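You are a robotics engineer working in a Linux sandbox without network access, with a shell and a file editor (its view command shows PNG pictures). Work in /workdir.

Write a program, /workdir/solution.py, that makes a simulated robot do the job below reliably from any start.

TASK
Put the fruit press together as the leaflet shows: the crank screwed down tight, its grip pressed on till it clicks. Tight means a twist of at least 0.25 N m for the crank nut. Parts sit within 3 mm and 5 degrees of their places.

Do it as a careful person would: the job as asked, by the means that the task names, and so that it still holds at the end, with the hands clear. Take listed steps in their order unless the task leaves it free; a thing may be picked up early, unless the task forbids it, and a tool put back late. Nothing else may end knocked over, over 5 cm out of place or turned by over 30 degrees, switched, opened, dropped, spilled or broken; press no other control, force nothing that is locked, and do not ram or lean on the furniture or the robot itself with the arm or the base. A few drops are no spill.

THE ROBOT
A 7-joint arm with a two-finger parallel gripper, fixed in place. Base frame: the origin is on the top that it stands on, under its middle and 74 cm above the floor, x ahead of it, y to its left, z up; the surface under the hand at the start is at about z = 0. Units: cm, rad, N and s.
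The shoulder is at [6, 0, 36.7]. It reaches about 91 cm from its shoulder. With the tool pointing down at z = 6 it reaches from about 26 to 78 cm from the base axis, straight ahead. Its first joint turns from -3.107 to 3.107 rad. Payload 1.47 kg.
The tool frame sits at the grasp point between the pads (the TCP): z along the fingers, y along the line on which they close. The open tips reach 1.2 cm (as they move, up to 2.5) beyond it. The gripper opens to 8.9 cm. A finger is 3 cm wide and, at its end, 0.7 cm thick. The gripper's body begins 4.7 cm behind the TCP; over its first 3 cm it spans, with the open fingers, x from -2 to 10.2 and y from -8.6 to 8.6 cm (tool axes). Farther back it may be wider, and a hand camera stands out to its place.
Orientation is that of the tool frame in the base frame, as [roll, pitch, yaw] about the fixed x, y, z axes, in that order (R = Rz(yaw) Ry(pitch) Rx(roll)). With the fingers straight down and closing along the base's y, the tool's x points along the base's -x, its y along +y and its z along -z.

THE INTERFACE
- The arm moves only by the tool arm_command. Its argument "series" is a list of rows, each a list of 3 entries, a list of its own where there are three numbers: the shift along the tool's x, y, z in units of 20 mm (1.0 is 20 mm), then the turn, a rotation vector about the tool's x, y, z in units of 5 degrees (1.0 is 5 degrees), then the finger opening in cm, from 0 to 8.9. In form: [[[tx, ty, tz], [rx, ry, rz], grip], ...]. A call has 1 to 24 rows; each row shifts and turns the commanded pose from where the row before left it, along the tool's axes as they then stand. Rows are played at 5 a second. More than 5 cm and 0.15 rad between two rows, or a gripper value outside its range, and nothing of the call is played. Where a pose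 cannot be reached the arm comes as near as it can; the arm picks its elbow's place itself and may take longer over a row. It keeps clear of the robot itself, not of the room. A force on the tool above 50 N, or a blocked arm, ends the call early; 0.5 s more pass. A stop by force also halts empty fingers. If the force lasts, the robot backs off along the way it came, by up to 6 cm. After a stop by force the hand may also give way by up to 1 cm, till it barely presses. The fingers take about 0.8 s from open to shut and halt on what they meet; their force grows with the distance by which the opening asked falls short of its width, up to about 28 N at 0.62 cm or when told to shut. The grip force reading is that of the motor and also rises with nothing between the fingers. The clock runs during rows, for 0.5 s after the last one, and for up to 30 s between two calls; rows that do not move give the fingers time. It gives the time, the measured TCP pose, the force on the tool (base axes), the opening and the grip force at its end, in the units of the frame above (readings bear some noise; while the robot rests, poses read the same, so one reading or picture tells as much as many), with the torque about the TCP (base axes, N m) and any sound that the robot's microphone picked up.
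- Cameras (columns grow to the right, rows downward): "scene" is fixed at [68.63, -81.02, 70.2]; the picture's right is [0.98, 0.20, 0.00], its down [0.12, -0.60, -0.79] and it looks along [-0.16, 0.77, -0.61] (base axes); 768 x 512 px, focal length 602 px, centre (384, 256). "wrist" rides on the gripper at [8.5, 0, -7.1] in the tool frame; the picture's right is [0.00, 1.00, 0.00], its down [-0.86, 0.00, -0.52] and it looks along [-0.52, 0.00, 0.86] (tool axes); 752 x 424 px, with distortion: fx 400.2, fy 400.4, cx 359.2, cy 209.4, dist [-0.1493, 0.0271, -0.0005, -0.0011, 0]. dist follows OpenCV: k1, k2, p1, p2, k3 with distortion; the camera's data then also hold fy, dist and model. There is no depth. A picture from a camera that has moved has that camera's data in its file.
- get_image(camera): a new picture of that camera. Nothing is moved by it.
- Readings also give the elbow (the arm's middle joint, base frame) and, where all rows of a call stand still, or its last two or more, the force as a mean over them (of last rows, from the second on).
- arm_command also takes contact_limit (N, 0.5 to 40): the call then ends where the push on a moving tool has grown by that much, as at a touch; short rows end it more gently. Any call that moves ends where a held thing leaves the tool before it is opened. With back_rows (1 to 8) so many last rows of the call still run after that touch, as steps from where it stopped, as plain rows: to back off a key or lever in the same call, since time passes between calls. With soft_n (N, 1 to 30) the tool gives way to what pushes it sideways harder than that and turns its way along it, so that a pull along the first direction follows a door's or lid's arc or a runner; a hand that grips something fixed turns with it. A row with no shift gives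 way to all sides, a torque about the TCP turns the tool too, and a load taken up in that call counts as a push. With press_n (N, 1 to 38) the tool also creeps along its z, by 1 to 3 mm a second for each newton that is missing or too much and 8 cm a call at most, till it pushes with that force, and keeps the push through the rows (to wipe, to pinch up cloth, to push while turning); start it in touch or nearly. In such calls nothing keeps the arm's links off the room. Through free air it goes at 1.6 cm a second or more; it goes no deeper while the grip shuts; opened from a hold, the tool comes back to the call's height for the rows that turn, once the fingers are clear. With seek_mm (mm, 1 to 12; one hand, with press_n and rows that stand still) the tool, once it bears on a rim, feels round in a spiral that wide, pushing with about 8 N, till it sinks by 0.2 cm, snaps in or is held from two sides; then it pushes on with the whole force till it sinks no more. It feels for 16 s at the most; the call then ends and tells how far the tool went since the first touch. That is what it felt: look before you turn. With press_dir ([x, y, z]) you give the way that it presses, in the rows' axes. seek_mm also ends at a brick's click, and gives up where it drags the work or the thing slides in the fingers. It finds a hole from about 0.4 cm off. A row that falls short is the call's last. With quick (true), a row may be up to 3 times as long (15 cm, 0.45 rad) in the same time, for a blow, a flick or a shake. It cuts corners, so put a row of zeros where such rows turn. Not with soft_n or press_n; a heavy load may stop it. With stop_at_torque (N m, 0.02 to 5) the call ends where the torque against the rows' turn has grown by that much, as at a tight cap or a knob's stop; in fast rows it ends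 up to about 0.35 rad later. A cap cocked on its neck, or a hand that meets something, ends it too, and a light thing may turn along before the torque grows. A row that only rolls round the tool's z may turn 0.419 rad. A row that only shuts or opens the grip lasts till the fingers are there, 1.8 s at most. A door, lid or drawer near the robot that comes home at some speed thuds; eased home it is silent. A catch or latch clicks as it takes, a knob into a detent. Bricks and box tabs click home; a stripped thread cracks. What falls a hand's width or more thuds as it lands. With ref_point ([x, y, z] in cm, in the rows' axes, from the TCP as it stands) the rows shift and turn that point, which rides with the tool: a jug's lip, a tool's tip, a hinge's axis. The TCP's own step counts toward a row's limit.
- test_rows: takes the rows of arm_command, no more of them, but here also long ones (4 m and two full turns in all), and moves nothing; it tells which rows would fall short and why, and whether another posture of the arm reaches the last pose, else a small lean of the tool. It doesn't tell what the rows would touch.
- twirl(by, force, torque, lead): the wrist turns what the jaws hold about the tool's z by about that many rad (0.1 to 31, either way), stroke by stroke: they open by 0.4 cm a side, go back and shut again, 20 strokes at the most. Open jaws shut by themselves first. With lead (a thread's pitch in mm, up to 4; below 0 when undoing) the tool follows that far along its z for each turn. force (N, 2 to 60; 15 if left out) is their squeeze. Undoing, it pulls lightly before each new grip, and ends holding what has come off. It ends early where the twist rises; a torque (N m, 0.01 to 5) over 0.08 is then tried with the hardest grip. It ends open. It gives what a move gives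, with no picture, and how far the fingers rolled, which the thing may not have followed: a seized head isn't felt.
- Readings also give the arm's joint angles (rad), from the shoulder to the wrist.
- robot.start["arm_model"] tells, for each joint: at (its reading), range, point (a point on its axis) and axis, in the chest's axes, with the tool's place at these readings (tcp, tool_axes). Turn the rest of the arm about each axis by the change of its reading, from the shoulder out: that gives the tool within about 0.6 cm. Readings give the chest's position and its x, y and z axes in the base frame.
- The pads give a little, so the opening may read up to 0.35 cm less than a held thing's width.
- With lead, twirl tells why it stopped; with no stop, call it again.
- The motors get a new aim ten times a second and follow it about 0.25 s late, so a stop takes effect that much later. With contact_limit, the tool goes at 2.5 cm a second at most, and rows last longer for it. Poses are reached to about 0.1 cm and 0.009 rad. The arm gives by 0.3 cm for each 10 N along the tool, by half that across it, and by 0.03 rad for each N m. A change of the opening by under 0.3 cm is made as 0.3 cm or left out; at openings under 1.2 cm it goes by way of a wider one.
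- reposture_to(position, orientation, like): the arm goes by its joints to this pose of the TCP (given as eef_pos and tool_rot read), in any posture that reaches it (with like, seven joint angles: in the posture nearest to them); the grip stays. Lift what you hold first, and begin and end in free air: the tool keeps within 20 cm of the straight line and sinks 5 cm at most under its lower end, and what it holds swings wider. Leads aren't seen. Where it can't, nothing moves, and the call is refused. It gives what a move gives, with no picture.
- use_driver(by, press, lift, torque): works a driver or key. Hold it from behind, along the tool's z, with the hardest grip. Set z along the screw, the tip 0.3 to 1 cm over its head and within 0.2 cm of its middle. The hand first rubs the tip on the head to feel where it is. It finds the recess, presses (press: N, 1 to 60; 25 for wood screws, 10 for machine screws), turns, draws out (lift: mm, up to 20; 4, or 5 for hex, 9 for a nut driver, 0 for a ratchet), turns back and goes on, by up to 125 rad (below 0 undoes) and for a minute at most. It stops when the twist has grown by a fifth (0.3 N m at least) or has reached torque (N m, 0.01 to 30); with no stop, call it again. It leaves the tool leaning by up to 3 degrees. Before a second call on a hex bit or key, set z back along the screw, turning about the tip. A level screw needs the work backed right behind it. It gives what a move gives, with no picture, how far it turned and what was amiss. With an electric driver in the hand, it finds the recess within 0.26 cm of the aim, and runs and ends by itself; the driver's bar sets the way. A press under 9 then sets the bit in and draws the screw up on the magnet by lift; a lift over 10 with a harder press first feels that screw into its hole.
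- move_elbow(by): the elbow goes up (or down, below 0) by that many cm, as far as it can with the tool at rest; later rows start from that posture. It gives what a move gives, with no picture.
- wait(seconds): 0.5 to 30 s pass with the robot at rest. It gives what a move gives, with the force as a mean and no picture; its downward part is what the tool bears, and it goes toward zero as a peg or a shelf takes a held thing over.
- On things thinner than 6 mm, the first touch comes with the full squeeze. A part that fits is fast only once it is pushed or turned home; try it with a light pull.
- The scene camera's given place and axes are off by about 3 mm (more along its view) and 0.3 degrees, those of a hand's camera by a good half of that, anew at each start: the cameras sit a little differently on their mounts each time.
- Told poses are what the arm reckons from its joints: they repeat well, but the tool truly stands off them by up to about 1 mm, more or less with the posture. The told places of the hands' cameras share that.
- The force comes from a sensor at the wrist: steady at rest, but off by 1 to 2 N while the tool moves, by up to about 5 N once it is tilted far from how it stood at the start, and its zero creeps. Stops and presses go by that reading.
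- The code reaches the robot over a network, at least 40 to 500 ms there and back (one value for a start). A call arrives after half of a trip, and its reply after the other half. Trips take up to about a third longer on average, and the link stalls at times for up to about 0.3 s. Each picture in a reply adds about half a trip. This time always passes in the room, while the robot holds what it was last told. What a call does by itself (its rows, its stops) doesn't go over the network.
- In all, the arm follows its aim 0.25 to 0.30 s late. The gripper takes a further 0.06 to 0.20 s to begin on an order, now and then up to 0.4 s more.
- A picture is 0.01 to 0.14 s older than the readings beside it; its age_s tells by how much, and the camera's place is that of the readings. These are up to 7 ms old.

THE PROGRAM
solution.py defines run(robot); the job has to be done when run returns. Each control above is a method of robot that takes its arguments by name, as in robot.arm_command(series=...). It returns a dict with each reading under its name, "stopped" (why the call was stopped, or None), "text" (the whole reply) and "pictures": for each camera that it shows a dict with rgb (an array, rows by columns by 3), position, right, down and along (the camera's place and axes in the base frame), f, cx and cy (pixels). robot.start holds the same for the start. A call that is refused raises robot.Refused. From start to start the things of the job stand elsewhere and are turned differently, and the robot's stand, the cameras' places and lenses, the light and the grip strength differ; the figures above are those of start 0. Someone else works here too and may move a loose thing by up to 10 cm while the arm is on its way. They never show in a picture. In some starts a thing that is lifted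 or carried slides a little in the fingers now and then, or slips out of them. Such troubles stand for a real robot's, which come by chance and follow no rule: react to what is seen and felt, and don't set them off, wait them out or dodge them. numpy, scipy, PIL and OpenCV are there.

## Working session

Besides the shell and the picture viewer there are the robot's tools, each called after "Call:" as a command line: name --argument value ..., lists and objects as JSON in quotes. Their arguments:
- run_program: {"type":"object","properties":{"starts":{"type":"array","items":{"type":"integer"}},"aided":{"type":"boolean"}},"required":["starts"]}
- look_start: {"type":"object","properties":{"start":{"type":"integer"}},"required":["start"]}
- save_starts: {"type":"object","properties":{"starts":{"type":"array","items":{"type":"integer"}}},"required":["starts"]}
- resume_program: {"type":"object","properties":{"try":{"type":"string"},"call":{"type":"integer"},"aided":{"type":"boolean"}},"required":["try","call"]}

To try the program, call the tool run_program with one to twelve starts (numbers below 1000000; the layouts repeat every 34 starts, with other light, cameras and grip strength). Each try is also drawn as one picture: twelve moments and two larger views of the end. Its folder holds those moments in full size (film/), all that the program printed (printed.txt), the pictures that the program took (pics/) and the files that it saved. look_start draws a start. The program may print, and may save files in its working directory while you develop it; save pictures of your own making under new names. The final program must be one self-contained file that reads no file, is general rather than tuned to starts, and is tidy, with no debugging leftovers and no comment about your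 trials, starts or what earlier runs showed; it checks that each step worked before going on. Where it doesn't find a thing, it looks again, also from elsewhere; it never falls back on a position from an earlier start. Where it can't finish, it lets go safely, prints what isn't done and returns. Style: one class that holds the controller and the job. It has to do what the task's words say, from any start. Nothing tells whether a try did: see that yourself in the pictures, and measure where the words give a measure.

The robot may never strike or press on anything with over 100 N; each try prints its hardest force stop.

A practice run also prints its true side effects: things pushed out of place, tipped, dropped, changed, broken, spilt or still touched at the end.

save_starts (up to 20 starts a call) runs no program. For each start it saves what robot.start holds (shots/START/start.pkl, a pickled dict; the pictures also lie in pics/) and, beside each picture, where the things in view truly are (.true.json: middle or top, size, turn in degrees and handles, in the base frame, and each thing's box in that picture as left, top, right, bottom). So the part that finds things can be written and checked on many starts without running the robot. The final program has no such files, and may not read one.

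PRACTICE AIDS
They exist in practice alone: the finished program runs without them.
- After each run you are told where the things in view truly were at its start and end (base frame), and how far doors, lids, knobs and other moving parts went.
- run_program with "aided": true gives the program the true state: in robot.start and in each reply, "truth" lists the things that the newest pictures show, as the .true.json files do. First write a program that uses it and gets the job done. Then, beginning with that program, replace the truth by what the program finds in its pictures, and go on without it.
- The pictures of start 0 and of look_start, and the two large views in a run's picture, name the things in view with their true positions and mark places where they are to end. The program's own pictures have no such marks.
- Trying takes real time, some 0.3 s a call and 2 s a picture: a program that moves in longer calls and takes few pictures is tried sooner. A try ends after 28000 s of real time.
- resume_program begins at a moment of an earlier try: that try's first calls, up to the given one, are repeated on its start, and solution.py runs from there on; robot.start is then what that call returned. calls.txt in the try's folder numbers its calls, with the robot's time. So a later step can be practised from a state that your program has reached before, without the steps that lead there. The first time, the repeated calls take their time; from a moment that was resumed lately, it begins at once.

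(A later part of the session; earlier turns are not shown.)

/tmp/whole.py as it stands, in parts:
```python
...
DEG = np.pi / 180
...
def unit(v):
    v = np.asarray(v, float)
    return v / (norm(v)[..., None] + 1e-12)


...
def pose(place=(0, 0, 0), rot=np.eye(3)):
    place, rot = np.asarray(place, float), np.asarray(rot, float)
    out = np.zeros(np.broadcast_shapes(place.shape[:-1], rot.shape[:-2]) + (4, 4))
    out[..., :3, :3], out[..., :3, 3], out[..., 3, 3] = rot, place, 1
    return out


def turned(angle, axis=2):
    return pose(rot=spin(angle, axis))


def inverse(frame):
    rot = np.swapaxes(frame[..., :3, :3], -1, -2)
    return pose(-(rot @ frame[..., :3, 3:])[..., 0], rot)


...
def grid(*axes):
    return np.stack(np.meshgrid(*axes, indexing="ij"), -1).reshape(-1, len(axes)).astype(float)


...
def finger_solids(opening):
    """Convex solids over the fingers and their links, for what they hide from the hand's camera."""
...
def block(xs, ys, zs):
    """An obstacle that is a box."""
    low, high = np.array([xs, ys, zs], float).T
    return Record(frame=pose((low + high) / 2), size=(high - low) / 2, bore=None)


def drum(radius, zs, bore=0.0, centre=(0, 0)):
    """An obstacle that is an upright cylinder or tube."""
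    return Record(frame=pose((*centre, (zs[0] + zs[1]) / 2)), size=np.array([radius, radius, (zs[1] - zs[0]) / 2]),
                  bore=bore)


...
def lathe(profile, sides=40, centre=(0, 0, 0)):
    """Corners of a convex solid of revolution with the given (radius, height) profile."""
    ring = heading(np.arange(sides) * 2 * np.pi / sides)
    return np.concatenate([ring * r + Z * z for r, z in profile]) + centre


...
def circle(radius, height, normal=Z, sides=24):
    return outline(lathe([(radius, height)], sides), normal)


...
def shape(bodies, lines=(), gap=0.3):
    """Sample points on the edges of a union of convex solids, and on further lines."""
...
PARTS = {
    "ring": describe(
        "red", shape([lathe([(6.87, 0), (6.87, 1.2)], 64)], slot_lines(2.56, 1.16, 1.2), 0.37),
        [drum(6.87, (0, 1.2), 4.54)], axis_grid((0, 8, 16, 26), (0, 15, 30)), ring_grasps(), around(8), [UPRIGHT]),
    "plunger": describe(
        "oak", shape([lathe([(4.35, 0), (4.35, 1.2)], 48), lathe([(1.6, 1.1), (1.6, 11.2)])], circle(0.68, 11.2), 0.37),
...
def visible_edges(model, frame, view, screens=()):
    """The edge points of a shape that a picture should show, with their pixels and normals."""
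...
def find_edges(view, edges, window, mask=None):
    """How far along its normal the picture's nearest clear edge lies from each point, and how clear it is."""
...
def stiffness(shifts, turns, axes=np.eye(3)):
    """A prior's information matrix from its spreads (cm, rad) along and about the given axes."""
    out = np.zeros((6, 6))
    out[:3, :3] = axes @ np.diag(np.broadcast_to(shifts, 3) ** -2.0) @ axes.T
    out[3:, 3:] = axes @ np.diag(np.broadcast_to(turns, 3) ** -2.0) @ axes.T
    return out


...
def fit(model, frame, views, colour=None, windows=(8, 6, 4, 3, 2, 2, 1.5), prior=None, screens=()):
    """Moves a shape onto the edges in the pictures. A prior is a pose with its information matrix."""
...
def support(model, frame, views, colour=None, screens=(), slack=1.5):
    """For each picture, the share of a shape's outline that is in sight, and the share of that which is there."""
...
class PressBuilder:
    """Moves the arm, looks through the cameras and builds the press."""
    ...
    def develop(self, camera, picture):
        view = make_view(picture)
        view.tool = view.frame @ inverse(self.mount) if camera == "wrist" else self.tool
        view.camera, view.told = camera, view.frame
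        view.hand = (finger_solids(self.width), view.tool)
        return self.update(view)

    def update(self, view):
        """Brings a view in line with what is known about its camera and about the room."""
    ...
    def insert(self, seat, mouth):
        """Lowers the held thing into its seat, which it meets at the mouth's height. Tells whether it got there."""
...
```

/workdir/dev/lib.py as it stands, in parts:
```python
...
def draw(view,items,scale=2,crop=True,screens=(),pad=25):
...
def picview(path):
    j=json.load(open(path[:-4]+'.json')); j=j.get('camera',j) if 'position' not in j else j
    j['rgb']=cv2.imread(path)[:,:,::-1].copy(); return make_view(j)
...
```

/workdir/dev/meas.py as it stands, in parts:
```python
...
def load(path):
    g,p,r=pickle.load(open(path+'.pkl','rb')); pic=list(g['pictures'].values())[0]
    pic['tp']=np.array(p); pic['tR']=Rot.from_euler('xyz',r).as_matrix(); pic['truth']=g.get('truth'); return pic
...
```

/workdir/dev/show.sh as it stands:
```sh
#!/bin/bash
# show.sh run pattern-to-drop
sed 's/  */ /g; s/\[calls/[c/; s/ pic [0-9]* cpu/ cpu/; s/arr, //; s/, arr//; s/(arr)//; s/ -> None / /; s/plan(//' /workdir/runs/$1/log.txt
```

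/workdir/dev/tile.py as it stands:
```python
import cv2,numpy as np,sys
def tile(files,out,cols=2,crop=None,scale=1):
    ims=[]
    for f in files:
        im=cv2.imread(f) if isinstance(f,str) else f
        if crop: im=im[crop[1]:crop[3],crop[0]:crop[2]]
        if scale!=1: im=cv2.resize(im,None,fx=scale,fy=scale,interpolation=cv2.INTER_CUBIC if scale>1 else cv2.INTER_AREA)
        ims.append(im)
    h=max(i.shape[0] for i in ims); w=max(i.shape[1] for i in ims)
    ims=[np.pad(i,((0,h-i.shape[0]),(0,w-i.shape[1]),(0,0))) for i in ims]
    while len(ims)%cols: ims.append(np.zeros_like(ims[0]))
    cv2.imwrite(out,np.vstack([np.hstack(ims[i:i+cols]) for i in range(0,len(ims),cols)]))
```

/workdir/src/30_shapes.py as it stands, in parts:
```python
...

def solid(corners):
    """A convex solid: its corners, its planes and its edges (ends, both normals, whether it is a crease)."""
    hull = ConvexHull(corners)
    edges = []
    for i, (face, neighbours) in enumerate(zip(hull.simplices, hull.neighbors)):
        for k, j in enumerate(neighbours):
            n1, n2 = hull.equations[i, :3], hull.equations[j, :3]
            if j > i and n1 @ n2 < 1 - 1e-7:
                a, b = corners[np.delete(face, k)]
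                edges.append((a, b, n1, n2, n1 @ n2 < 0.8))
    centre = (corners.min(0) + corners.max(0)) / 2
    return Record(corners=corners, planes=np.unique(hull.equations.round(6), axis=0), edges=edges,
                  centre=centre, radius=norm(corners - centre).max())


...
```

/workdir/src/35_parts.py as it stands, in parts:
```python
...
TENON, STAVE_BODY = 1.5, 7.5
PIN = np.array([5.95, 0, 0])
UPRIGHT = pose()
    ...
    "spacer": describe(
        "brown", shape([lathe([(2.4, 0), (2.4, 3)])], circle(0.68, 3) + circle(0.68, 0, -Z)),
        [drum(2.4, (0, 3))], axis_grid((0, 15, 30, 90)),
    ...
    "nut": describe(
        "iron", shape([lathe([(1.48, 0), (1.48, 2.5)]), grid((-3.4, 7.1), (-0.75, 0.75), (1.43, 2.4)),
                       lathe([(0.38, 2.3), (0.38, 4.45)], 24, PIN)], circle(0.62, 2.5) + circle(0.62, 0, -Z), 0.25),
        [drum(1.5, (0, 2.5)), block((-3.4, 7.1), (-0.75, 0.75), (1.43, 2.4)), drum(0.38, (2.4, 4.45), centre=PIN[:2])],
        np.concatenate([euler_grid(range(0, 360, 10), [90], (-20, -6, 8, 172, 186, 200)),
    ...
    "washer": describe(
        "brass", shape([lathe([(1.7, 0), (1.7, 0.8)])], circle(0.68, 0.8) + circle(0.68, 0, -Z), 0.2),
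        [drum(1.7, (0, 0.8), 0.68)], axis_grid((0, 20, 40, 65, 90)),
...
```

```bash
cd /workdir && cat runs/017_start5/log.txt | cut -c1-260; cat runs/017_start5/printed.txt | tail;  python3 -c "
import sys; sys.path.insert(0,'dev')
from tile import tile
import glob
tile(sorted(glob.glob('runs/017_start5/pics/*.png')),'dev/a.png',3,crop=(230,0,600,424))"
```

```text
air 4 [ 0.07 -0.03 21.42] yaw -149.9 tilt 0.4 F [ 0.7  0.4 -2.1] M [-0.01  0.05  0.04] w 1.09 None
down 6 [ 0.07  0.01 20.83] yaw -149.9 tilt 0.3 F [ 1.4 -0.1 -4.3] M [0.02 0.02 0.11] w 1.09 None
  up 8 [ 0.08  0.   21.1 ] yaw -149.9 tilt 0.4 F [ 0.8  0.  -2. ] M [-0.02  0.05  0.1 ] w 1.09 None
turn 11 [ 0.1   0.02 20.84] yaw -155.6 tilt 0.5 F [ 0.5  0.3 -0.3] M [-0.01 -0.05  0.01] w 1.09 None
  up 13 [ 0.1  -0.01 21.09] yaw -155.6 tilt 0.3 F [ 0.4 -0.1 -2.2] M [0.   0.02 0.06] w 1.09 None
turn 16 [ 0.05  0.   20.83] yaw -161.2 tilt 0.6 F [0.5 0.  0. ] M [ 0.03 -0.01  0.04] w 1.09 None
  up 18 [ 0.04  0.02 21.08] yaw -161.2 tilt 0.4 F [ 0.7  0.3 -2. ] M [-0.01  0.05  0.04] w 1.09 None
turn 21 [ 0.05 -0.01 20.81] yaw -166.9 tilt 0.5 F [-0.9  2.7  0.5] M [-0.04  0.    0.07] w 1.09 None
  up 23 [ 0.05 -0.02 20.83] yaw -166.9 tilt 0.3 F [  1.3  -0.2 -16.1] M [-0.1   0.16  0.03] w 1.09 None
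turn 26 [ 0.05 -0.01 20.81] yaw -172.5 tilt 0.4 F [-1.3  2.5 -1. ] M [-0.02 -0.09  0.06] w 1.09 None
  up 28 [ 0.05 -0.01 20.82] yaw -172.6 tilt 0.3 F [ -1.8   2.  -13.4] M [-0.08  0.01  0.  ] w 1.09 None
turn 31 [ 0.04  0.01 20.81] yaw -178.4 tilt 0.3 F [-3.   4.1 -4.8] M [-0.01  0.04 -0.01] w 1.09 None
  up 33 [ 0.04  0.01 20.81] yaw -178.5 tilt 0.3 F [ -1.5   2.4 -12.9] M [-0.07  0.08  0.02] w 1.09 None
turn 36 [ 0.03 -0.01 20.83] yaw 176.0 tilt 0.3 F [-2.6  3.9 -3.8] M [-0.01  0.01  0.01] w 1.09 None
  up 38 [ 0.03 -0.02 20.83] yaw 175.9 tilt 0.4 F [ -1.3   2.1 -12.4] M [-0.07  0.01  0.02] w 1.09 None
turn 41 [ 0.03 -0.01 20.83] yaw 170.2 tilt 0.4 F [-2.3  4.1 -4.2] M [-0.01 -0.04  0.01] w 1.12 None
  up 43 [ 0.02 -0.01 20.84] yaw 170.2 tilt 0.3 F [ -1.1   2.1 -13. ] M [-0.03  0.02  0.01] w 1.09 None
back 46 [ 0.03  0.01 20.84] yaw 177.0 tilt 0.3 F [-1.6  3.7 -5.1] M [ 0.01 -0.04 -0.03] w 1.09 None
  up 48 [ 0.03  0.01 20.84] yaw 177.0 tilt 0.3 F [ -1.1   2.  -12.9] M [-0.05  0.01  0.02] w 1.09 None
back 51 [ 0.05  0.02 20.82] yaw -176.2 tilt 0.3 F [-3.3  5.7 -4. ] M [-0.02  0.02 -0.03] w 1.09 None
  up 53 [ 0.05  0.02 20.83] yaw -176.2 tilt 0.4 F [ -1.6   2.2 -12.8] M [-0.06  0.04  0.04] w 1.09 None
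back 56 [ 0.05  0.04 20.84] yaw -169.3 tilt 0.3 F [-3.1  5.8 -4.6] M [-0.03  0.   -0.02] w 1.09 None
  up 58 [ 0.06  0.03 20.84] yaw -169.3 tilt 0.3 F [ -0.8   4.  -12.9] M [-0.08  0.02  0.03] w 1.09 None
back 61 [ 0.1   0.09 20.9 ] yaw -162.1 tilt 0.2 F [-0.4  3.6 -2. ] M [0.04 0.04 0.11] w 1.09 None
  up 63 [ 0.16  0.11 21.1 ] yaw -162.3 tilt 0.2 F [ 0.7  0.1 -2.1] M [0.   0.04 0.04] w 1.12 None
back 66 [ 0.13  0.17 20.83] yaw -155.1 tilt 0.5 F [ 0.2  2.6 -0.9] M [ 0.05 -0.09  0.06] w 1.09 None
  up 68 [ 0.13  0.11 21.07] yaw -155.2 tilt 0.4 F [ 0.8  0.2 -2.5] M [ 0.02 -0.01  0.06] w 1.09 None
back 71 [ 0.13  0.14 20.8 ] yaw -148.5 tilt 0.5 F [0.8 2.1 0.3] M [-0.04  0.03  0.1 ] w 1.09 None
  up 73 [ 0.21  0.05 21.06] yaw -148.6 tilt 0.4 F [ 0.6  0.3 -1.9] M [-0.02  0.06  0.04] w 1.09 None
back 76 [ 0.22  0.11 20.82] yaw -141.8 tilt 0.5 F [ 0.8  0.4 -0.6] M [ 0.02 -0.01  0.1 ] w 1.09 None
air 78 [ 0.2   0.07 21.45] yaw -141.8 tilt 0.4 F [ 1.   0.3 -2. ] M [-0.02  0.04  0.1 ] w 1.09 None
down 80 [ 0.2   0.07 20.81] yaw -141.8 tilt 0.4 F [ 0.3  0.7 -1.2] M [ 0.01 -0.01  0.04] w 1.09 None
```

View /workdir/dev/a.png

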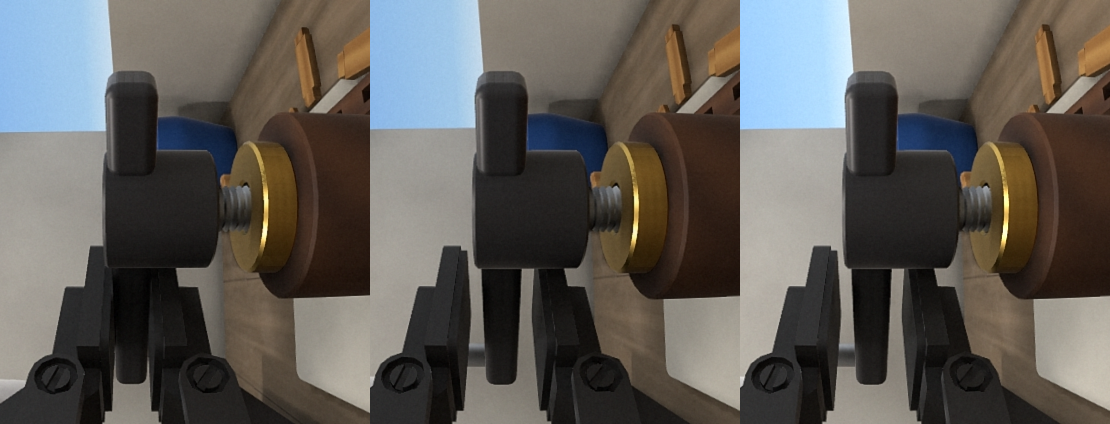

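```bash
cd /workdir && ls runs/017_start5/pics && cat > dev/t12.py <<'E'
exec(open('/workdir/dev/lib.py').read())
D=pickle.load(open('runs/015_start5/state_released_30.pkl','rb'))
board=D['board']; ims=[]
for f,yaw in (('runs/015_start5/pics/305_wrist.png',119),(sorted(glob.glob('runs/017_start5/pics/*png'))[-1],-137)):
    v=picview(f); v.frame=v.frame@D['corrections']['wrist']; v.white=D['whites']['wrist']
    n=board@pose((0,0,20.8))@turned(yaw*DEG)
    n=fit(PARTS['nut'].shape,n,[v],'iron',(4,3,2,2),(n,stiffness(.03,np.array([.005,.005,.1]))))
    print((inverse(board)@n)[:3,3],support(PARTS['nut'].shape,n,[v],'iron'))
    it=[(PARTS['spacer'].shape,board@pose((0,0,16))),(PARTS['washer'].shape,board@pose((0,0,19))),(PARTS['nut'].shape,n)]
    for m,T in it[:2]: print(support(m,T,[v],None),support(m,T,[v],'brass'),support(m,T,[v],'brown'))
    ims.append(draw(v,it,2,crop=False)[60:848,560:1400])
tile(ims,'dev/a.png',2)
E
python3 dev/t12.py
```

```text
372_wrist.json
372_wrist.png
374_wrist.json
374_wrist.png
376_wrist.json
376_wrist.png
[-0.068  0.016 20.838] [[1.    0.555]]
[[1.    0.399]] [[1.    0.093]] [[1.    0.235]]
[[1.    0.661]] [[1.    0.243]] [[1.    0.202]]
[ 0.05   0.045 20.825] [[1.    0.541]]
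[[1.    0.236]] [[1.    0.092]] [[1.    0.105]]
[[1.    0.553]] [[1.    0.298]] [[1.    0.116]]
```

View /workdir/dev/a.png

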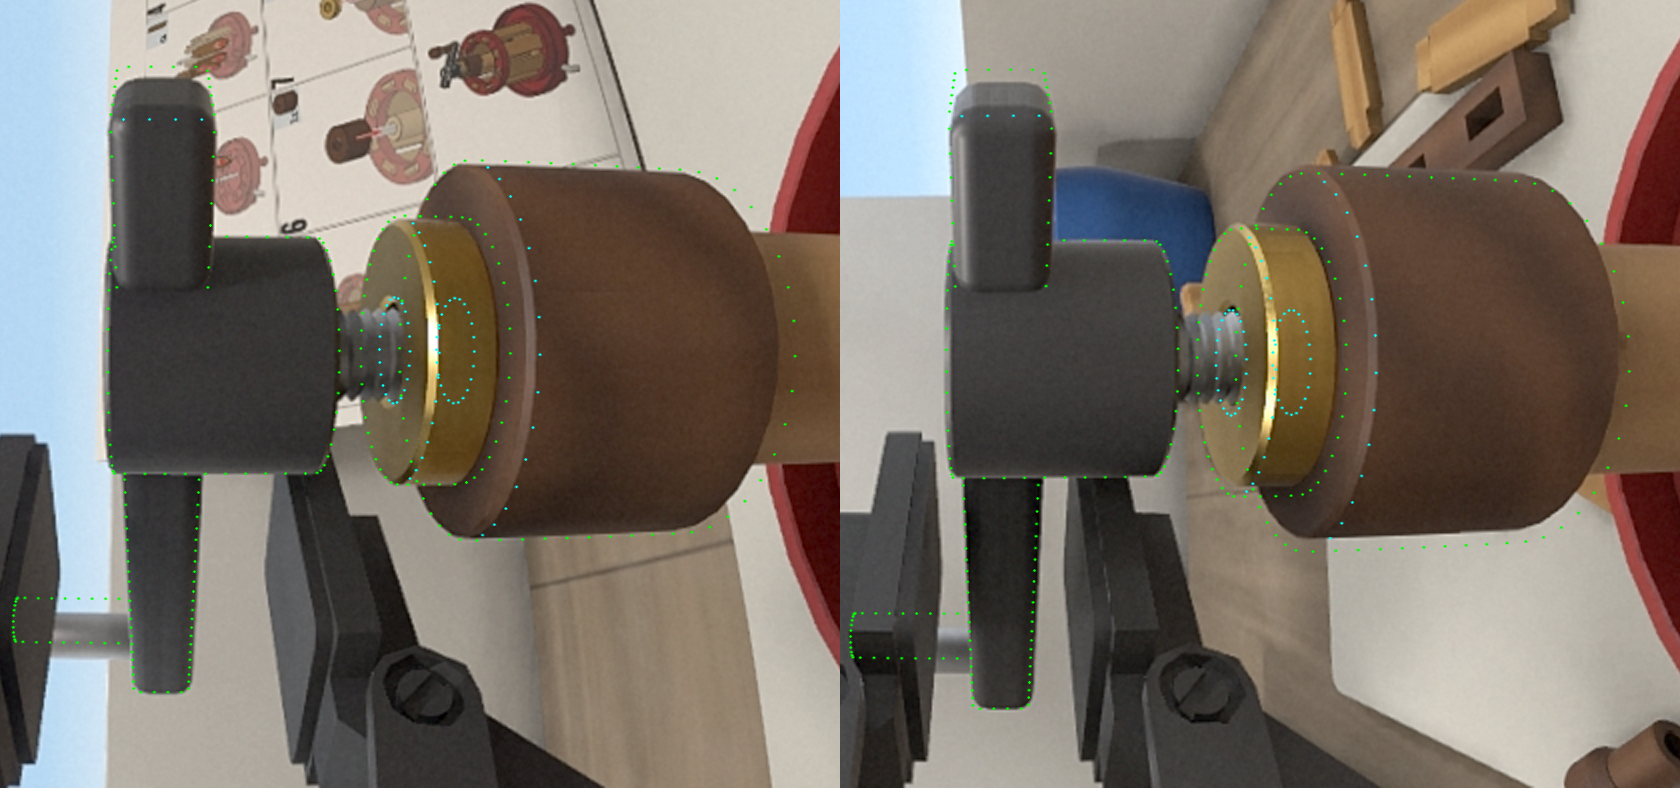

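```bash
cd /workdir && cat > dev/t12.py <<'E'
exec(open('/workdir/dev/lib.py').read())
from scipy.optimize import minimize
D=pickle.load(open('runs/015_start5/state_released_30.pkl','rb'))
board=D['board']; ims=[]
def V(f):
    v=picview(f); v.frame=v.frame@D['corrections']['wrist']; v.white=D['whites']['wrist']; return v
top=[V('runs/015_start5/pics/313_wrist.png'),V('runs/015_start5/pics/317_wrist.png')]
n=pose((32.1,-33.95,20.77))@turned(-73*DEG)
body=shape([lathe([(1.48, 0), (1.48, 2.5)]), grid((-3.4, 7.1), (-0.75, 0.75), (1.43, 2.4))], circle(0.62, 2.5), 0.15)
n=fit(body,n,top,None,(8,6,4,3,2,2,1.5,1.5)); print(n,support(body,n,top))
pin=shape([lathe([(0.38, 2.4), (0.38, 4.45)], 24)],gap=.1)
p=n@pose((6.1,0,0)); p=fit(pin,p,top,None,(5,4,3,2,2,1.5),(p,stiffness(.5,.001))); print('pin',(inverse(n)@p)[:3,3],support(pin,p,top))
for v in top: ims.append(draw(v,[(body,n),(pin,p)],4,pad=12))
tile(ims,'dev/a.png',1)
side=[V('runs/015_start5/pics/305_wrist.png'),V('runs/017_start5/pics/376_wrist.png'),V('runs/014_start5/pics/290_wrist.png')]
def resid(m,T,v,scr=()):
    e=visible_edges(m,T,v,scr); o,c=find_edges(v,e,3); w=c*e.weight*e.contour
    return (w*np.minimum(np.abs(o),2)).sum()/w.sum()
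for name,z,R,H in (('spacer',16,2.4,3),('washer',19,1.7,.8)):
  out=[]
  for r in R+np.array([-.06,-.03,0,.03]):
    for c in (0,.05,.1,.15,.2):
      for h in (H-.05,H,H+.05):
        m=shape([lathe([(r-c,0),(r,c+1e-3),(r,h-c-1e-3),(r-c,h)],48)],gap=.15); e=0
        scr=[(PARTS['washer'].shape.solids,board@pose((0,0,19)))] if name=='spacer' else []
        for v in side:
            T=board@pose((0,0,z)); T=fit(m,T,[v],None,(6,4,3,2,2),(T,stiffness(np.array([.04,.04,.03]),.003)),scr); e+=resid(m,T,v,scr)
        out.append((round(e/3,3),round(r,2),c,round(h,2)))
  print(name,sorted(out)[:6])
E
python3 dev/t12.py
```

```text
[[  0.328   0.945   0.003  32.024]
 [ -0.945   0.328  -0.018 -33.874]
 [ -0.018   0.003   1.     20.761]
 [  0.      0.      0.      1.   ]] [[1.    0.629]
 [1.    0.664]]
pin [ 6.137 -0.302  0.084] [[1.    0.892]
 [1.    0.832]]
spacer [(np.float64(0.162), np.float64(2.37), 0.05, 2.95), (np.float64(0.192), np.float64(2.4), 0.1, 3.05), (np.float64(0.197), np.float64(2.34), 0.1, 3), (np.float64(0.197), np.float64(2.37), 0.1, 3), (np.float64(0.207), np.float64(2.4), 0.05, 3), (np.float64(0.223), np.float64(2.37), 0.1, 3.05)]
washer [(np.float64(0.432), np.float64(1.67), 0.05, 0.75), (np.float64(0.445), np.float64(1.7), 0.05, 0.75), (np.float64(0.522), np.float64(1.7), 0.1, 0.8), (np.float64(0.555), np.float64(1.67), 0.1, 0.8), (np.float64(0.598), np.float64(1.7), 0.1, 0.75), (np.float64(0.635), np.float64(1.64), 0.05, 0.75)]
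```

View /workdir/dev/a.png

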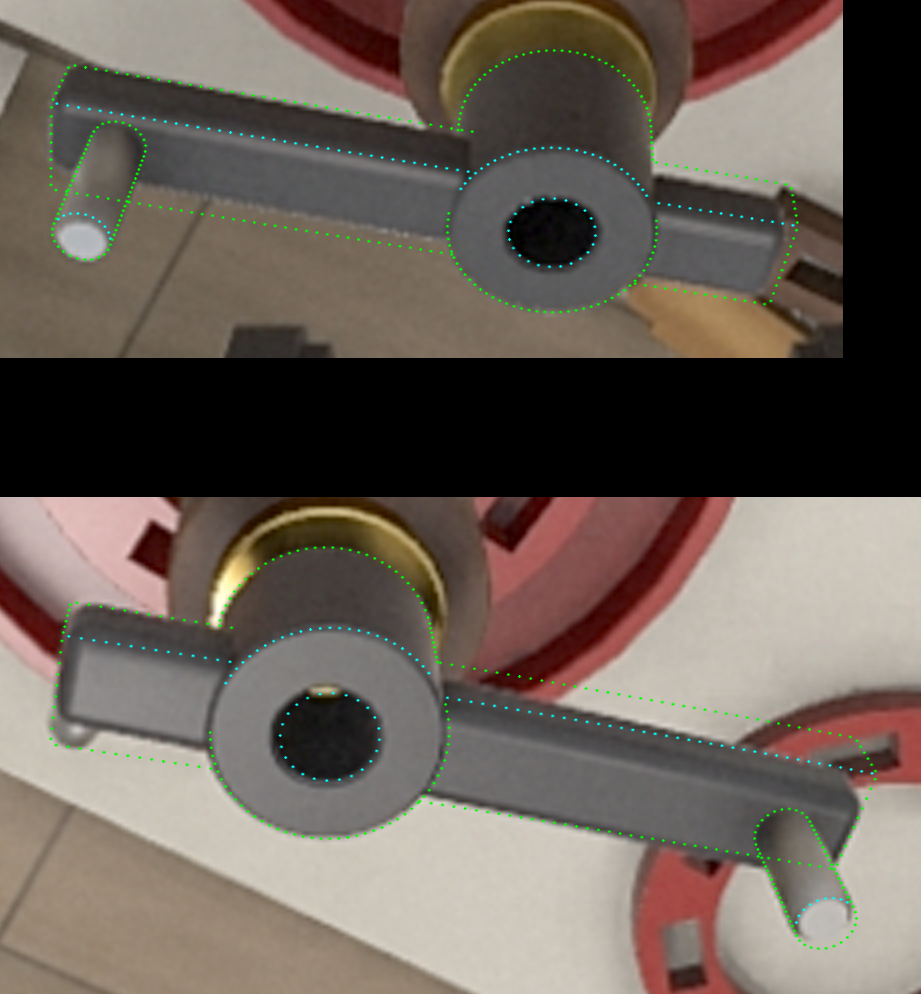

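```bash
cd /workdir && cat > dev/t12.py <<'E'
exec(open('/workdir/dev/lib.py').read())
D=pickle.load(open('runs/015_start5/state_released_30.pkl','rb'))
board=D['board']; ims=[]
def V(f):
    v=picview(f); v.frame=v.frame@D['corrections']['wrist']; v.white=D['whites']['wrist']; v.screens=[(finger_solids(3.5 if '305' in f else 2.0),v.frame@inverse(D['corrections']['wrist'])@inverse(D['mount']))]; return v
sets=[([V('runs/015_start5/pics/313_wrist.png'),V('runs/015_start5/pics/317_wrist.png')],pose((32.02,-33.87,20.76))@turned(-73*DEG)),
 ([V('runs/015_start5/pics/305_wrist.png')],board@pose((0,0,20.8))@turned(119*DEG)),([V('runs/017_start5/pics/376_wrist.png')],board@pose((0,0,20.8))@turned(-137*DEG))]
def model(p):
    R,H,x0,x1,w,z0,z1,px,pr,pt,c=p
    bar=np.vstack([grid((x0+a*c,x1-a*c),(-w+b*c,w-b*c),(z0+d*c,z1-d*c)) for a,b,d in ((0,1,1),(1,0,1),(1,1,0))])
    return shape([lathe([(R,0),(R,H)],32),bar,lathe([(pr,2.3),(pr,pt)],16,(px,0,0))],circle(.62,H),.2)
def score(p,keep=False):
    m=model(p); tot=0
    for k,(vs,T) in enumerate(sets):
        T=fit(m,T,vs,None,(4,3,2,2),(T,stiffness(.1,np.array([.01,.01,.1]))))
        if keep: sets[k]=(vs,T); print(support(m,T,vs).ravel())
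        for v in vs:
            e=visible_edges(m,T,v); o,c=find_edges(v,e,4); w=c*e.weight*e.contour; tot+=(w*np.minimum(np.abs(o),2.5)).sum()/w.sum()
    return tot/4
p=np.array([1.5,2.5,-3.3,7.0,.6,1.4,2.4,6.15,.35,4.5,.1]); best=score(p,True)
for rnd in range(2):
  for i in range(len(p)):
    for s in (.04,-.04):
        while True:
            q=p.copy(); q[i]+=s*(.5 if i in(0,4,8) else 1); e=score(q) if q[-1]>.01 else 9
            if e<best-1e-4: best,p=e,q
            else: break
  print(best,p); score(p,True)
for vs,T in sets:
    for v in vs: ims.append(draw(v,[(model(p),T)],3 if len(vs)>1 else 1.5,pad=12))
tile(ims,'dev/a.png',2)
E
time python3 dev/t12.py
```

```text
[1.    0.895 1.    0.766]
[0.958 0.546]
[0.921 0.789]
0.5037762030769217 [ 1.5   2.54 -3.34  7.08  0.64  1.36  2.44  6.11  0.35  4.5   0.14]
[1.    0.926 1.    0.86 ]
[0.958 0.771]
[0.922 0.883]
0.49308167646939316 [ 1.5   2.54 -3.34  7.12  0.64  1.36  2.44  6.11  0.37  4.46  0.14]
[1.    0.928 1.    0.869]
[0.957 0.78 ]
[0.925 0.885]
real	0m4.407s
user	0m4.530s
sys	0m0.188s
```

View /workdir/dev/a.png

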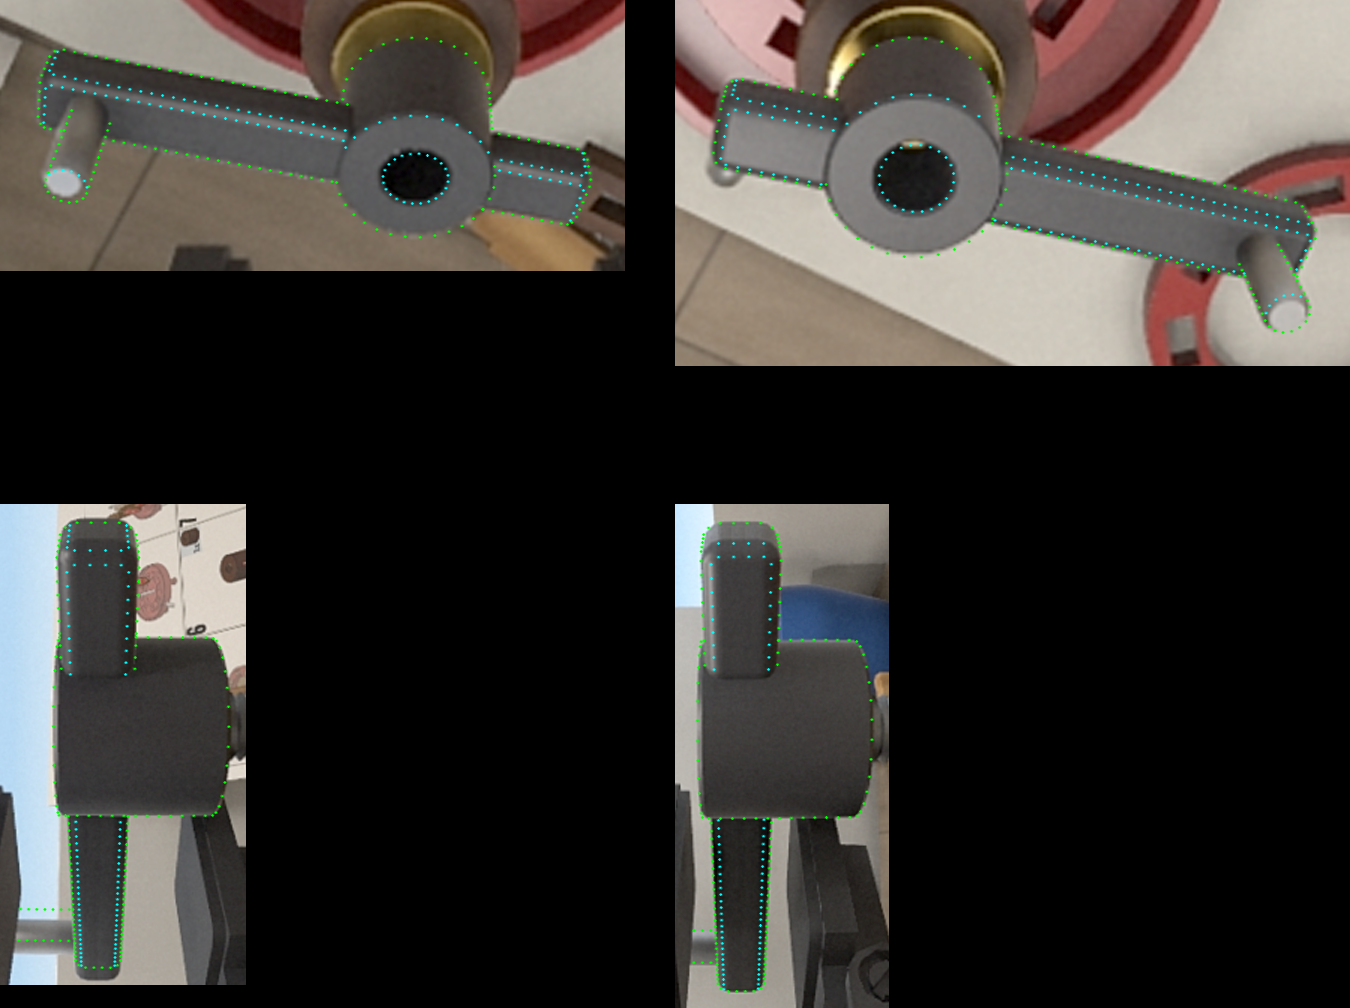

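```bash
cd /workdir && python3 - <<'E'
import re
p='src/30_shapes.py'; s=open(p).read()
s=s.replace('''def solid(corners):''','''def bevelled_disc(radius, height, bevel):
    return lathe([(radius - bevel, 0), (radius, bevel), (radius, height - bevel), (radius - bevel, height)])


def bevelled_box(sides, bevel):
    return np.vstack([grid(*(np.array(sides) + np.outer(inward, (bevel, -bevel)))) for inward in 1 - np.eye(3)])


def solid(corners):''')
open(p,'w').write(s)
p='src/35_parts.py'; s=open(p).read()
s=s.replace('PIN = np.array([5.95, 0, 0])','PIN = np.array([6.15, 0, 0])\nCRANK_BAR = ((-3.35, 7.12), (-0.63, 0.63), (1.38, 2.43))')
s=s.replace('''shape([lathe([(1.48, 0), (1.48, 2.5)]), grid((-3.4, 7.1), (-0.75, 0.75), (1.43, 2.4)),
                       lathe([(0.38, 2.3), (0.38, 4.45)], 24, PIN)], circle(0.62, 2.5) + circle(0.62, 0, -Z), 0.25),
        [drum(1.5, (0, 2.5)), block((-3.4, 7.1), (-0.75, 0.75), (1.43, 2.4)), drum(0.38, (2.4, 4.45), centre=PIN[:2])],''',
'''shape([lathe([(1.5, 0), (1.5, 2.52)]), bevelled_box(CRANK_BAR, 0.14), lathe([(0.36, 2.3), (0.36, 4.48)], 24, PIN)],
                      circle(0.62, 2.52) + circle(0.62, 0, -Z), 0.25),
        [drum(1.5, (0, 2.52)), block(*CRANK_BAR), drum(0.36, (2.4, 4.48), centre=PIN[:2])],''')
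s=s.replace('shape([lathe([(2.4, 0), (2.4, 3)])], circle','shape([bevelled_disc(2.38, 3, 0.1)], circle')
s=s.replace('shape([lathe([(1.7, 0), (1.7, 0.8)])], circle','shape([bevelled_disc(1.7, 0.8, 0.07)], circle')
open(p,'w').write(s)
E
dev/show.sh 014_start7 | grep -n -i -A12 "plan_transfer(washer" | cut -c1-200 | head -50; ls runs/014_start7/pics | grep png | tail -22 | tr '\n' ' '; ls runs/014_start5/pics | grep png | tail -16 | tr '\n' ' '; ls runs/014_start7
```

```text
65:plan_transfer(washer[-22. -2.74 1.79] t4 q0.88) -> washer g10 w3.4 c1.6 tilt 4/0 open 5.6/5.6) [c 188-187 cpu 1] 
66- call 194 arm_command {} F [-0.1 0.1 0.2] M [-0.01 0. -0.01] w 5.57 | stopped in row 1: the arm was blocked (arm near the robot's body); the commanded pose is n | ['stops so far: 1']
67- call 195 arm_command {'contact_limit': 4.0} F [0.1 0.3 0. ] M [-0.05 0.04 -0.01] w 5.57 | stopped in row 1: the arm was blocked (arm near the robot's body); the commanded pose is n | ['stops so fa
68-take(washer g10 w3.4 c1.6 tilt 4/0 open 5.6/5.6), [2]) -> False [c 188-196 cpu 0] 
69-inspect([25.01 13.68 1.79], 12, 25, 3) -> [3] [c 197-206 cpu 2] 
70:plan_transfer(washer[-21.98 -2.73 1.77] t2 q0.88) -> washer g2 w3.4 c1.3 tilt 8/10 open 5.6/5.6) [c 207-206 cpu 1] 
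71- measure_held() -> True [c 217-217 cpu 0] q0.77 w3.12 moved [-0.16 0.07 0.01] [-0.35 0.39 0.12]
72-take(washer g2 w3.4 c1.3 tilt 8/10 open 5.6/5.6), [3]) -> True [c 207-217 cpu 0] 
73- measure_held() -> True [c 220-220 cpu 0] q0.84 w3.12 moved [-0.42 0. 0.83] [ 0.52 -1.89 -0.14]
74- measure_held() -> True [c 223-223 cpu 0] q0.84 w3.12 moved [ 0.02 -0. -0.02] [ 0.35 -0.29 -0.09]
75- measure_held() -> True [c 226-226 cpu 0] q0.86 w3.12 moved [ 0.01 0.01 -0.02] [ 0.18 0.18 -0.06]
76-bring_over(2.62) -> visit(tilt 8 open 5.5) [c 218-226 cpu 1] 
77- rest at [ 0. 0.01 21.16] F [-0.2 0.3 -0.3] [-0.04 -0.03 -0.02]
78- call 229 arm_command {'contact_limit': 3.0} F [-0.3 0.3 -0.1] M [-0.03 0. -0.02] w 3.12 | stopped in row 11: the force on the tool changed by as much as was asked; the commanded po | ['stops so fa
79- sink(1.02, 3.00, 0.10) [c 229-229 cpu 0] at [ 0.01 0.01 20.41] F [-0.3 0.3 -0.1]
80- call 230 arm_command {'contact_limit': 7.0} F [-0.2 0.1 0.2] M [ 0. 0.02 -0.03] w 3.12 | stopped in row 5: the force on the tool changed by as much as was asked; the commanded pos | ['stops so far
81- sink(0.13, 7.00, 0.12) [c 230-230 cpu 0] at [ 0.06 0.06 20.42] F [-0.2 0.1 0.2]
82- rest at [ 0.06 0.06 20.42] F [-0.1 -0.2 3.4] [-0.07 0.01 -0.02]
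214_wrist.png 217_wrist.png 221_wrist.png 228_wrist.png 234_wrist.png 238_wrist.png 241_wrist.png 246_wrist.png 253_wrist.png 256_wrist.png 260_wrist.png 263_wrist.png 298_wrist.png 302_wrist.png 304_wrist.png 309_wrist.png 316_wrist.png 324_wrist.png 329_wrist.png 332_wrist.png 344_wrist.png 345_scene.png 209_wrist.png 217_wrist.png 225_wrist.png 233_wrist.png 236_wrist.png 246_wrist.png 250_wrist.png 252_wrist.png 257_wrist.png 263_wrist.png 268_wrist.png 276_wrist.png 279_wrist.png 282_wrist.png 290_wrist.png 291_scene.png calls.txt
film
film.png
log.txt
pics
printed.txt
solution.py
state_nut_on_301.pkl
state_over_nut_291.pkl
state_over_plunger_85.pkl
state_over_spacer_166.pkl
state_over_washer_226.pkl
state_plunger_124.pkl
state_spacer_181.pkl
state_survey_59.pkl
state_washer_263.pkl
```

```bash
cd /workdir && cat > dev/t12.py <<'E'
exec(open('/workdir/dev/lib.py').read())
ims=[]
for run,st,names in (('014_start7','state_over_washer_226.pkl',(246,253,260)),('014_start5','state_over_washer_195.pkl',(217,225,236))):
  D=pickle.load(open(f'runs/{run}/{st}','rb'))
  row=[]
  for n in names:
    v=picview(f'runs/{run}/pics/{n}_wrist.png'); tool=v.frame@inverse(D['mount']); v.frame=v.frame@D['corrections']['wrist']; v.white=D['whites']['wrist']
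    v.screens=[(finger_solids(D['held'].width),tool)]
    row.append(draw(v,[(PARTS['washer'].shape,tool@D['held'].in_hand)],2,crop=False)[240:780,460:980])
  ims+=row; print(D['held'].in_hand, D['held'].width)
tile(ims,'dev/a.png',3)
E
python3 dev/t12.py; grep get_image runs/014_start7/calls.txt | tail -22 | tr '\n' ';'
```

```text
[[ 0.989 -0.003 -0.146 -0.15 ]
 [-0.001 -1.     0.013  0.081]
 [-0.146 -0.012 -0.989  3.568]
 [ 0.     0.     0.     1.   ]] 3.12
[[-0.997 -0.002 -0.071 -0.154]
 [-0.001  1.    -0.01  -0.019]
 [ 0.071 -0.01  -0.997  2.807]
 [ 0.     0.     0.     1.   ]] 3.36
181 345.8 s get_image;183 348.4 s get_image;187 354.6 s get_image;193 368.2 s get_image;199 375.8 s get_image;203 382.2 s get_image;206 386.2 s get_image;210 394.4 s get_image;217 406.8 s get_image;220 410.6 s get_image;223 413.9 s get_image;226 417.3 s get_image;259 466.6 s get_image;263 473.7 s get_image;265 476.2 s get_image;269 483.3 s get_image;276 497.3 s get_image;283 509.9 s get_image;288 518.6 s get_image;291 522.8 s get_image;302 535.0 s get_image;303 535.7 s get_image;
```

View /workdir/dev/a.png

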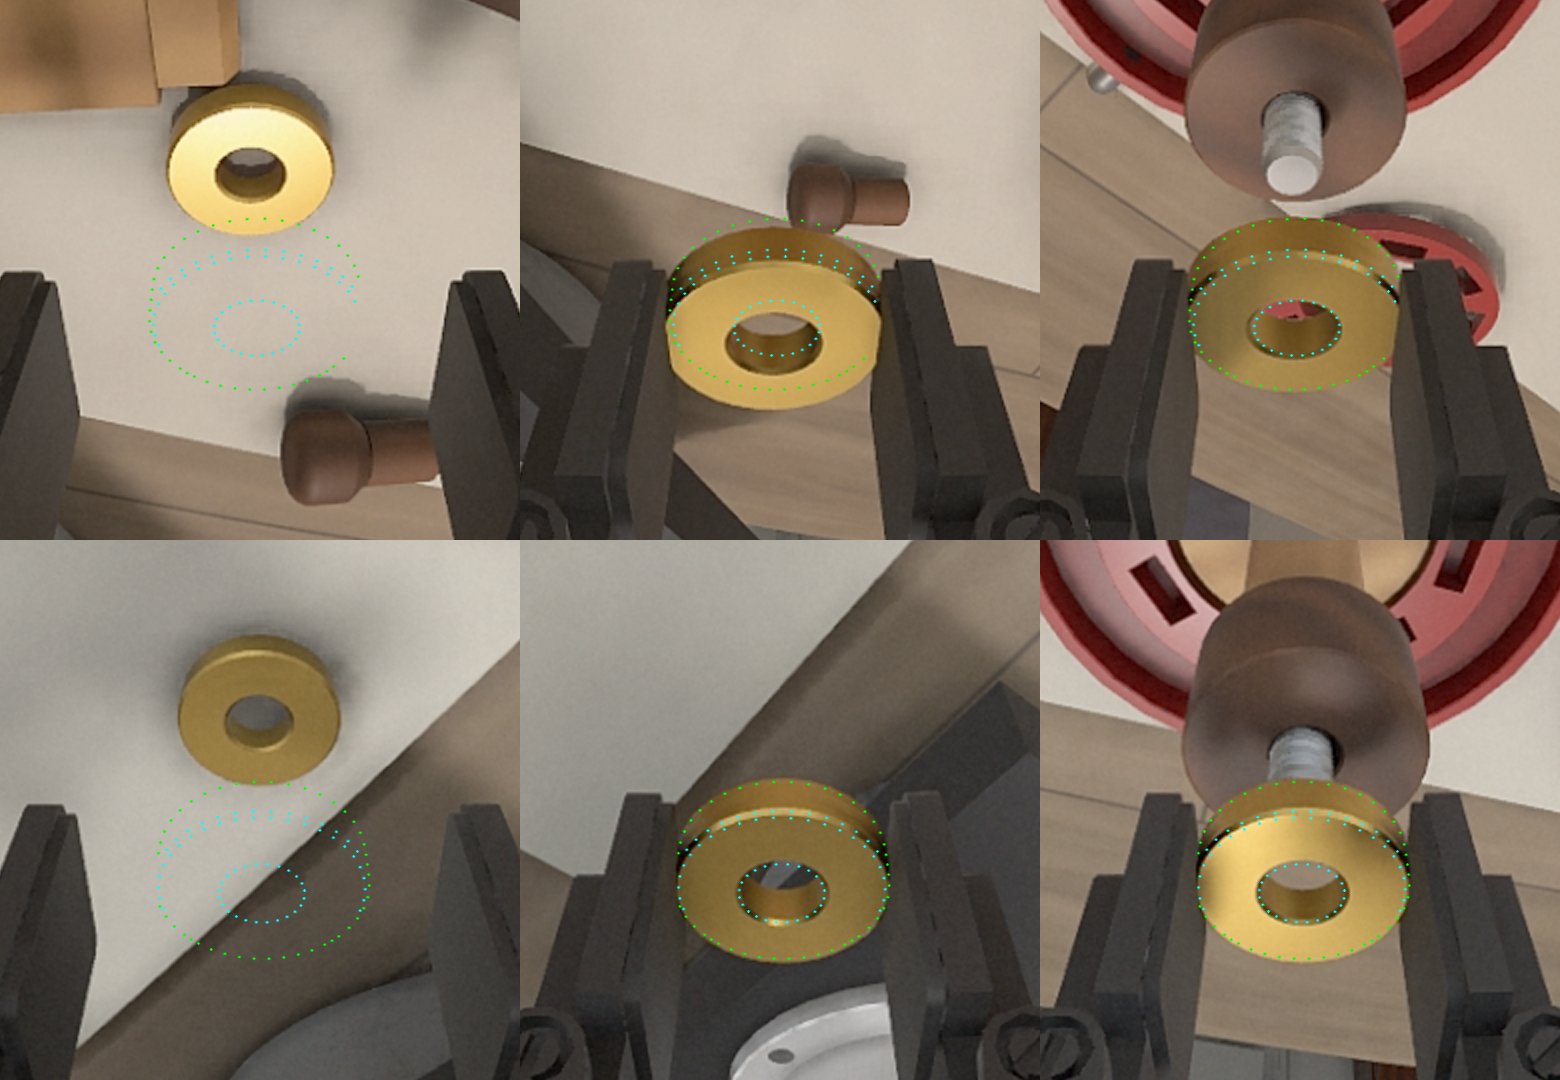

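```bash
cd /workdir && cat >> dev/lib.py <<'E'
def offline(path):
    b=PressBuilder.__new__(PressBuilder); b.__dict__.update(pickle.load(open(path,'rb'))); return b
def oldpic(b,path):
    j=json.load(open(path[:-4]+'.json')); j=j.get('camera',j) if 'position' not in j else j
    j['rgb']=cv2.imread(path)[:,:,::-1].copy(); return b.develop('wrist' if 'wrist' in path else 'scene',j)
E
cat > dev/t12.py <<'E'
exec(open('/workdir/dev/lib.py').read())
for run,st,names in (('014_start7','state_over_washer_226.pkl',(253,256,260,263)),('014_start5','state_over_washer_195.pkl',(225,233,236))):
  b=offline(f'runs/{run}/{st}')
  for n in names:
    v=oldpic(b,f'runs/{run}/pics/{n}_wrist.png'); out=[]
    v.screens=[(finger_solids(b.width-.4),v.tool)]
    for r in (.68,.72,.76):
        m=shape([bevelled_disc(1.7, 0.8, 0.07)], circle(r, 0.8) + circle(r, 0, -Z), 0.2)
        res=[]
        for z0 in (2.5,3.2):
            T=b.held.in_hand.copy(); T[:3,3]=T[:3,3]+unit(T[:3,3]-[8.5,0,-7.1])*(z0-T[2,3])/.78; T=v.tool@T
            T=fit(m,T,[v],'brass',(10,8,6,4,3,2,2,1.5,1.5),(T,stiffness(1.,.03)))
            res.append((inverse(v.tool)@T)[:3,3]); 
        print(run,n,r,res,support(m,T,[v],'brass').ravel())
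E
python3 dev/t12.py
```

```text
014_start7 253 0.68 [array([0.212, 0.036, 2.803]), array([0.207, 0.035, 2.808])] [0.655 0.908]
014_start7 253 0.72 [array([0.205, 0.033, 2.81 ]), array([0.202, 0.033, 2.813])] [0.658 0.944]
014_start7 253 0.76 [array([0.203, 0.035, 2.813]), array([0.199, 0.035, 2.817])] [0.662 0.934]
014_start7 256 0.68 [array([0.232, 0.048, 3.119]), array([0.228, 0.048, 3.124])] [0.672 0.958]
014_start7 256 0.72 [array([0.238, 0.046, 3.111]), array([0.235, 0.046, 3.115])] [0.675 0.983]
014_start7 256 0.76 [array([0.22 , 0.047, 3.133]), array([0.216, 0.046, 3.138])] [0.678 0.98 ]
014_start7 260 0.68 [array([0.239, 0.049, 3.11 ]), array([0.235, 0.048, 3.115])] [0.672 0.968]
014_start7 260 0.72 [array([0.241, 0.046, 3.107]), array([0.238, 0.046, 3.11 ])] [0.675 0.989]
014_start7 260 0.76 [array([0.227, 0.046, 3.125]), array([0.223, 0.046, 3.13 ])] [0.678 0.987]
014_start7 263 0.68 [array([0.229, 0.048, 3.12 ]), array([0.225, 0.048, 3.124])] [0.672 0.959]
014_start7 263 0.72 [array([0.232, 0.047, 3.116]), array([0.229, 0.047, 3.119])] [0.675 0.988]
014_start7 263 0.76 [array([0.22 , 0.046, 3.132]), array([0.216, 0.046, 3.136])] [0.678 0.987]
014_start5 225 0.68 [array([ 0.005, -0.01 ,  2.612]), array([ 0.002, -0.01 ,  2.615])] [0.74  0.962]
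014_start5 225 0.72 [array([ 0.009, -0.008,  2.607]), array([ 0.006, -0.008,  2.611])] [0.742 0.988]
014_start5 225 0.76 [array([-0.   , -0.01 ,  2.619]), array([-0.004, -0.01 ,  2.623])] [0.745 0.979]
014_start5 233 0.68 [array([ 0.003, -0.008,  2.623]), array([-0.001, -0.008,  2.627])] [0.74  0.909]
014_start5 233 0.72 [array([ 0.005, -0.007,  2.621]), array([ 0.002, -0.007,  2.624])] [0.742 0.939]
014_start5 233 0.76 [array([-0.007, -0.008,  2.636]), array([-0.01 , -0.008,  2.639])] [0.745 0.94 ]
014_start5 236 0.68 [array([ 0.005, -0.008,  2.621]), array([ 0.001, -0.008,  2.626])] [0.74  0.906]
014_start5 236 0.72 [array([ 0.007, -0.008,  2.619]), array([ 0.005, -0.008,  2.622])] [0.742 0.936]
014_start5 236 0.76 [array([-0.008, -0.009,  2.637]), array([-0.012, -0.009,  2.641])] [0.745 0.941]
```

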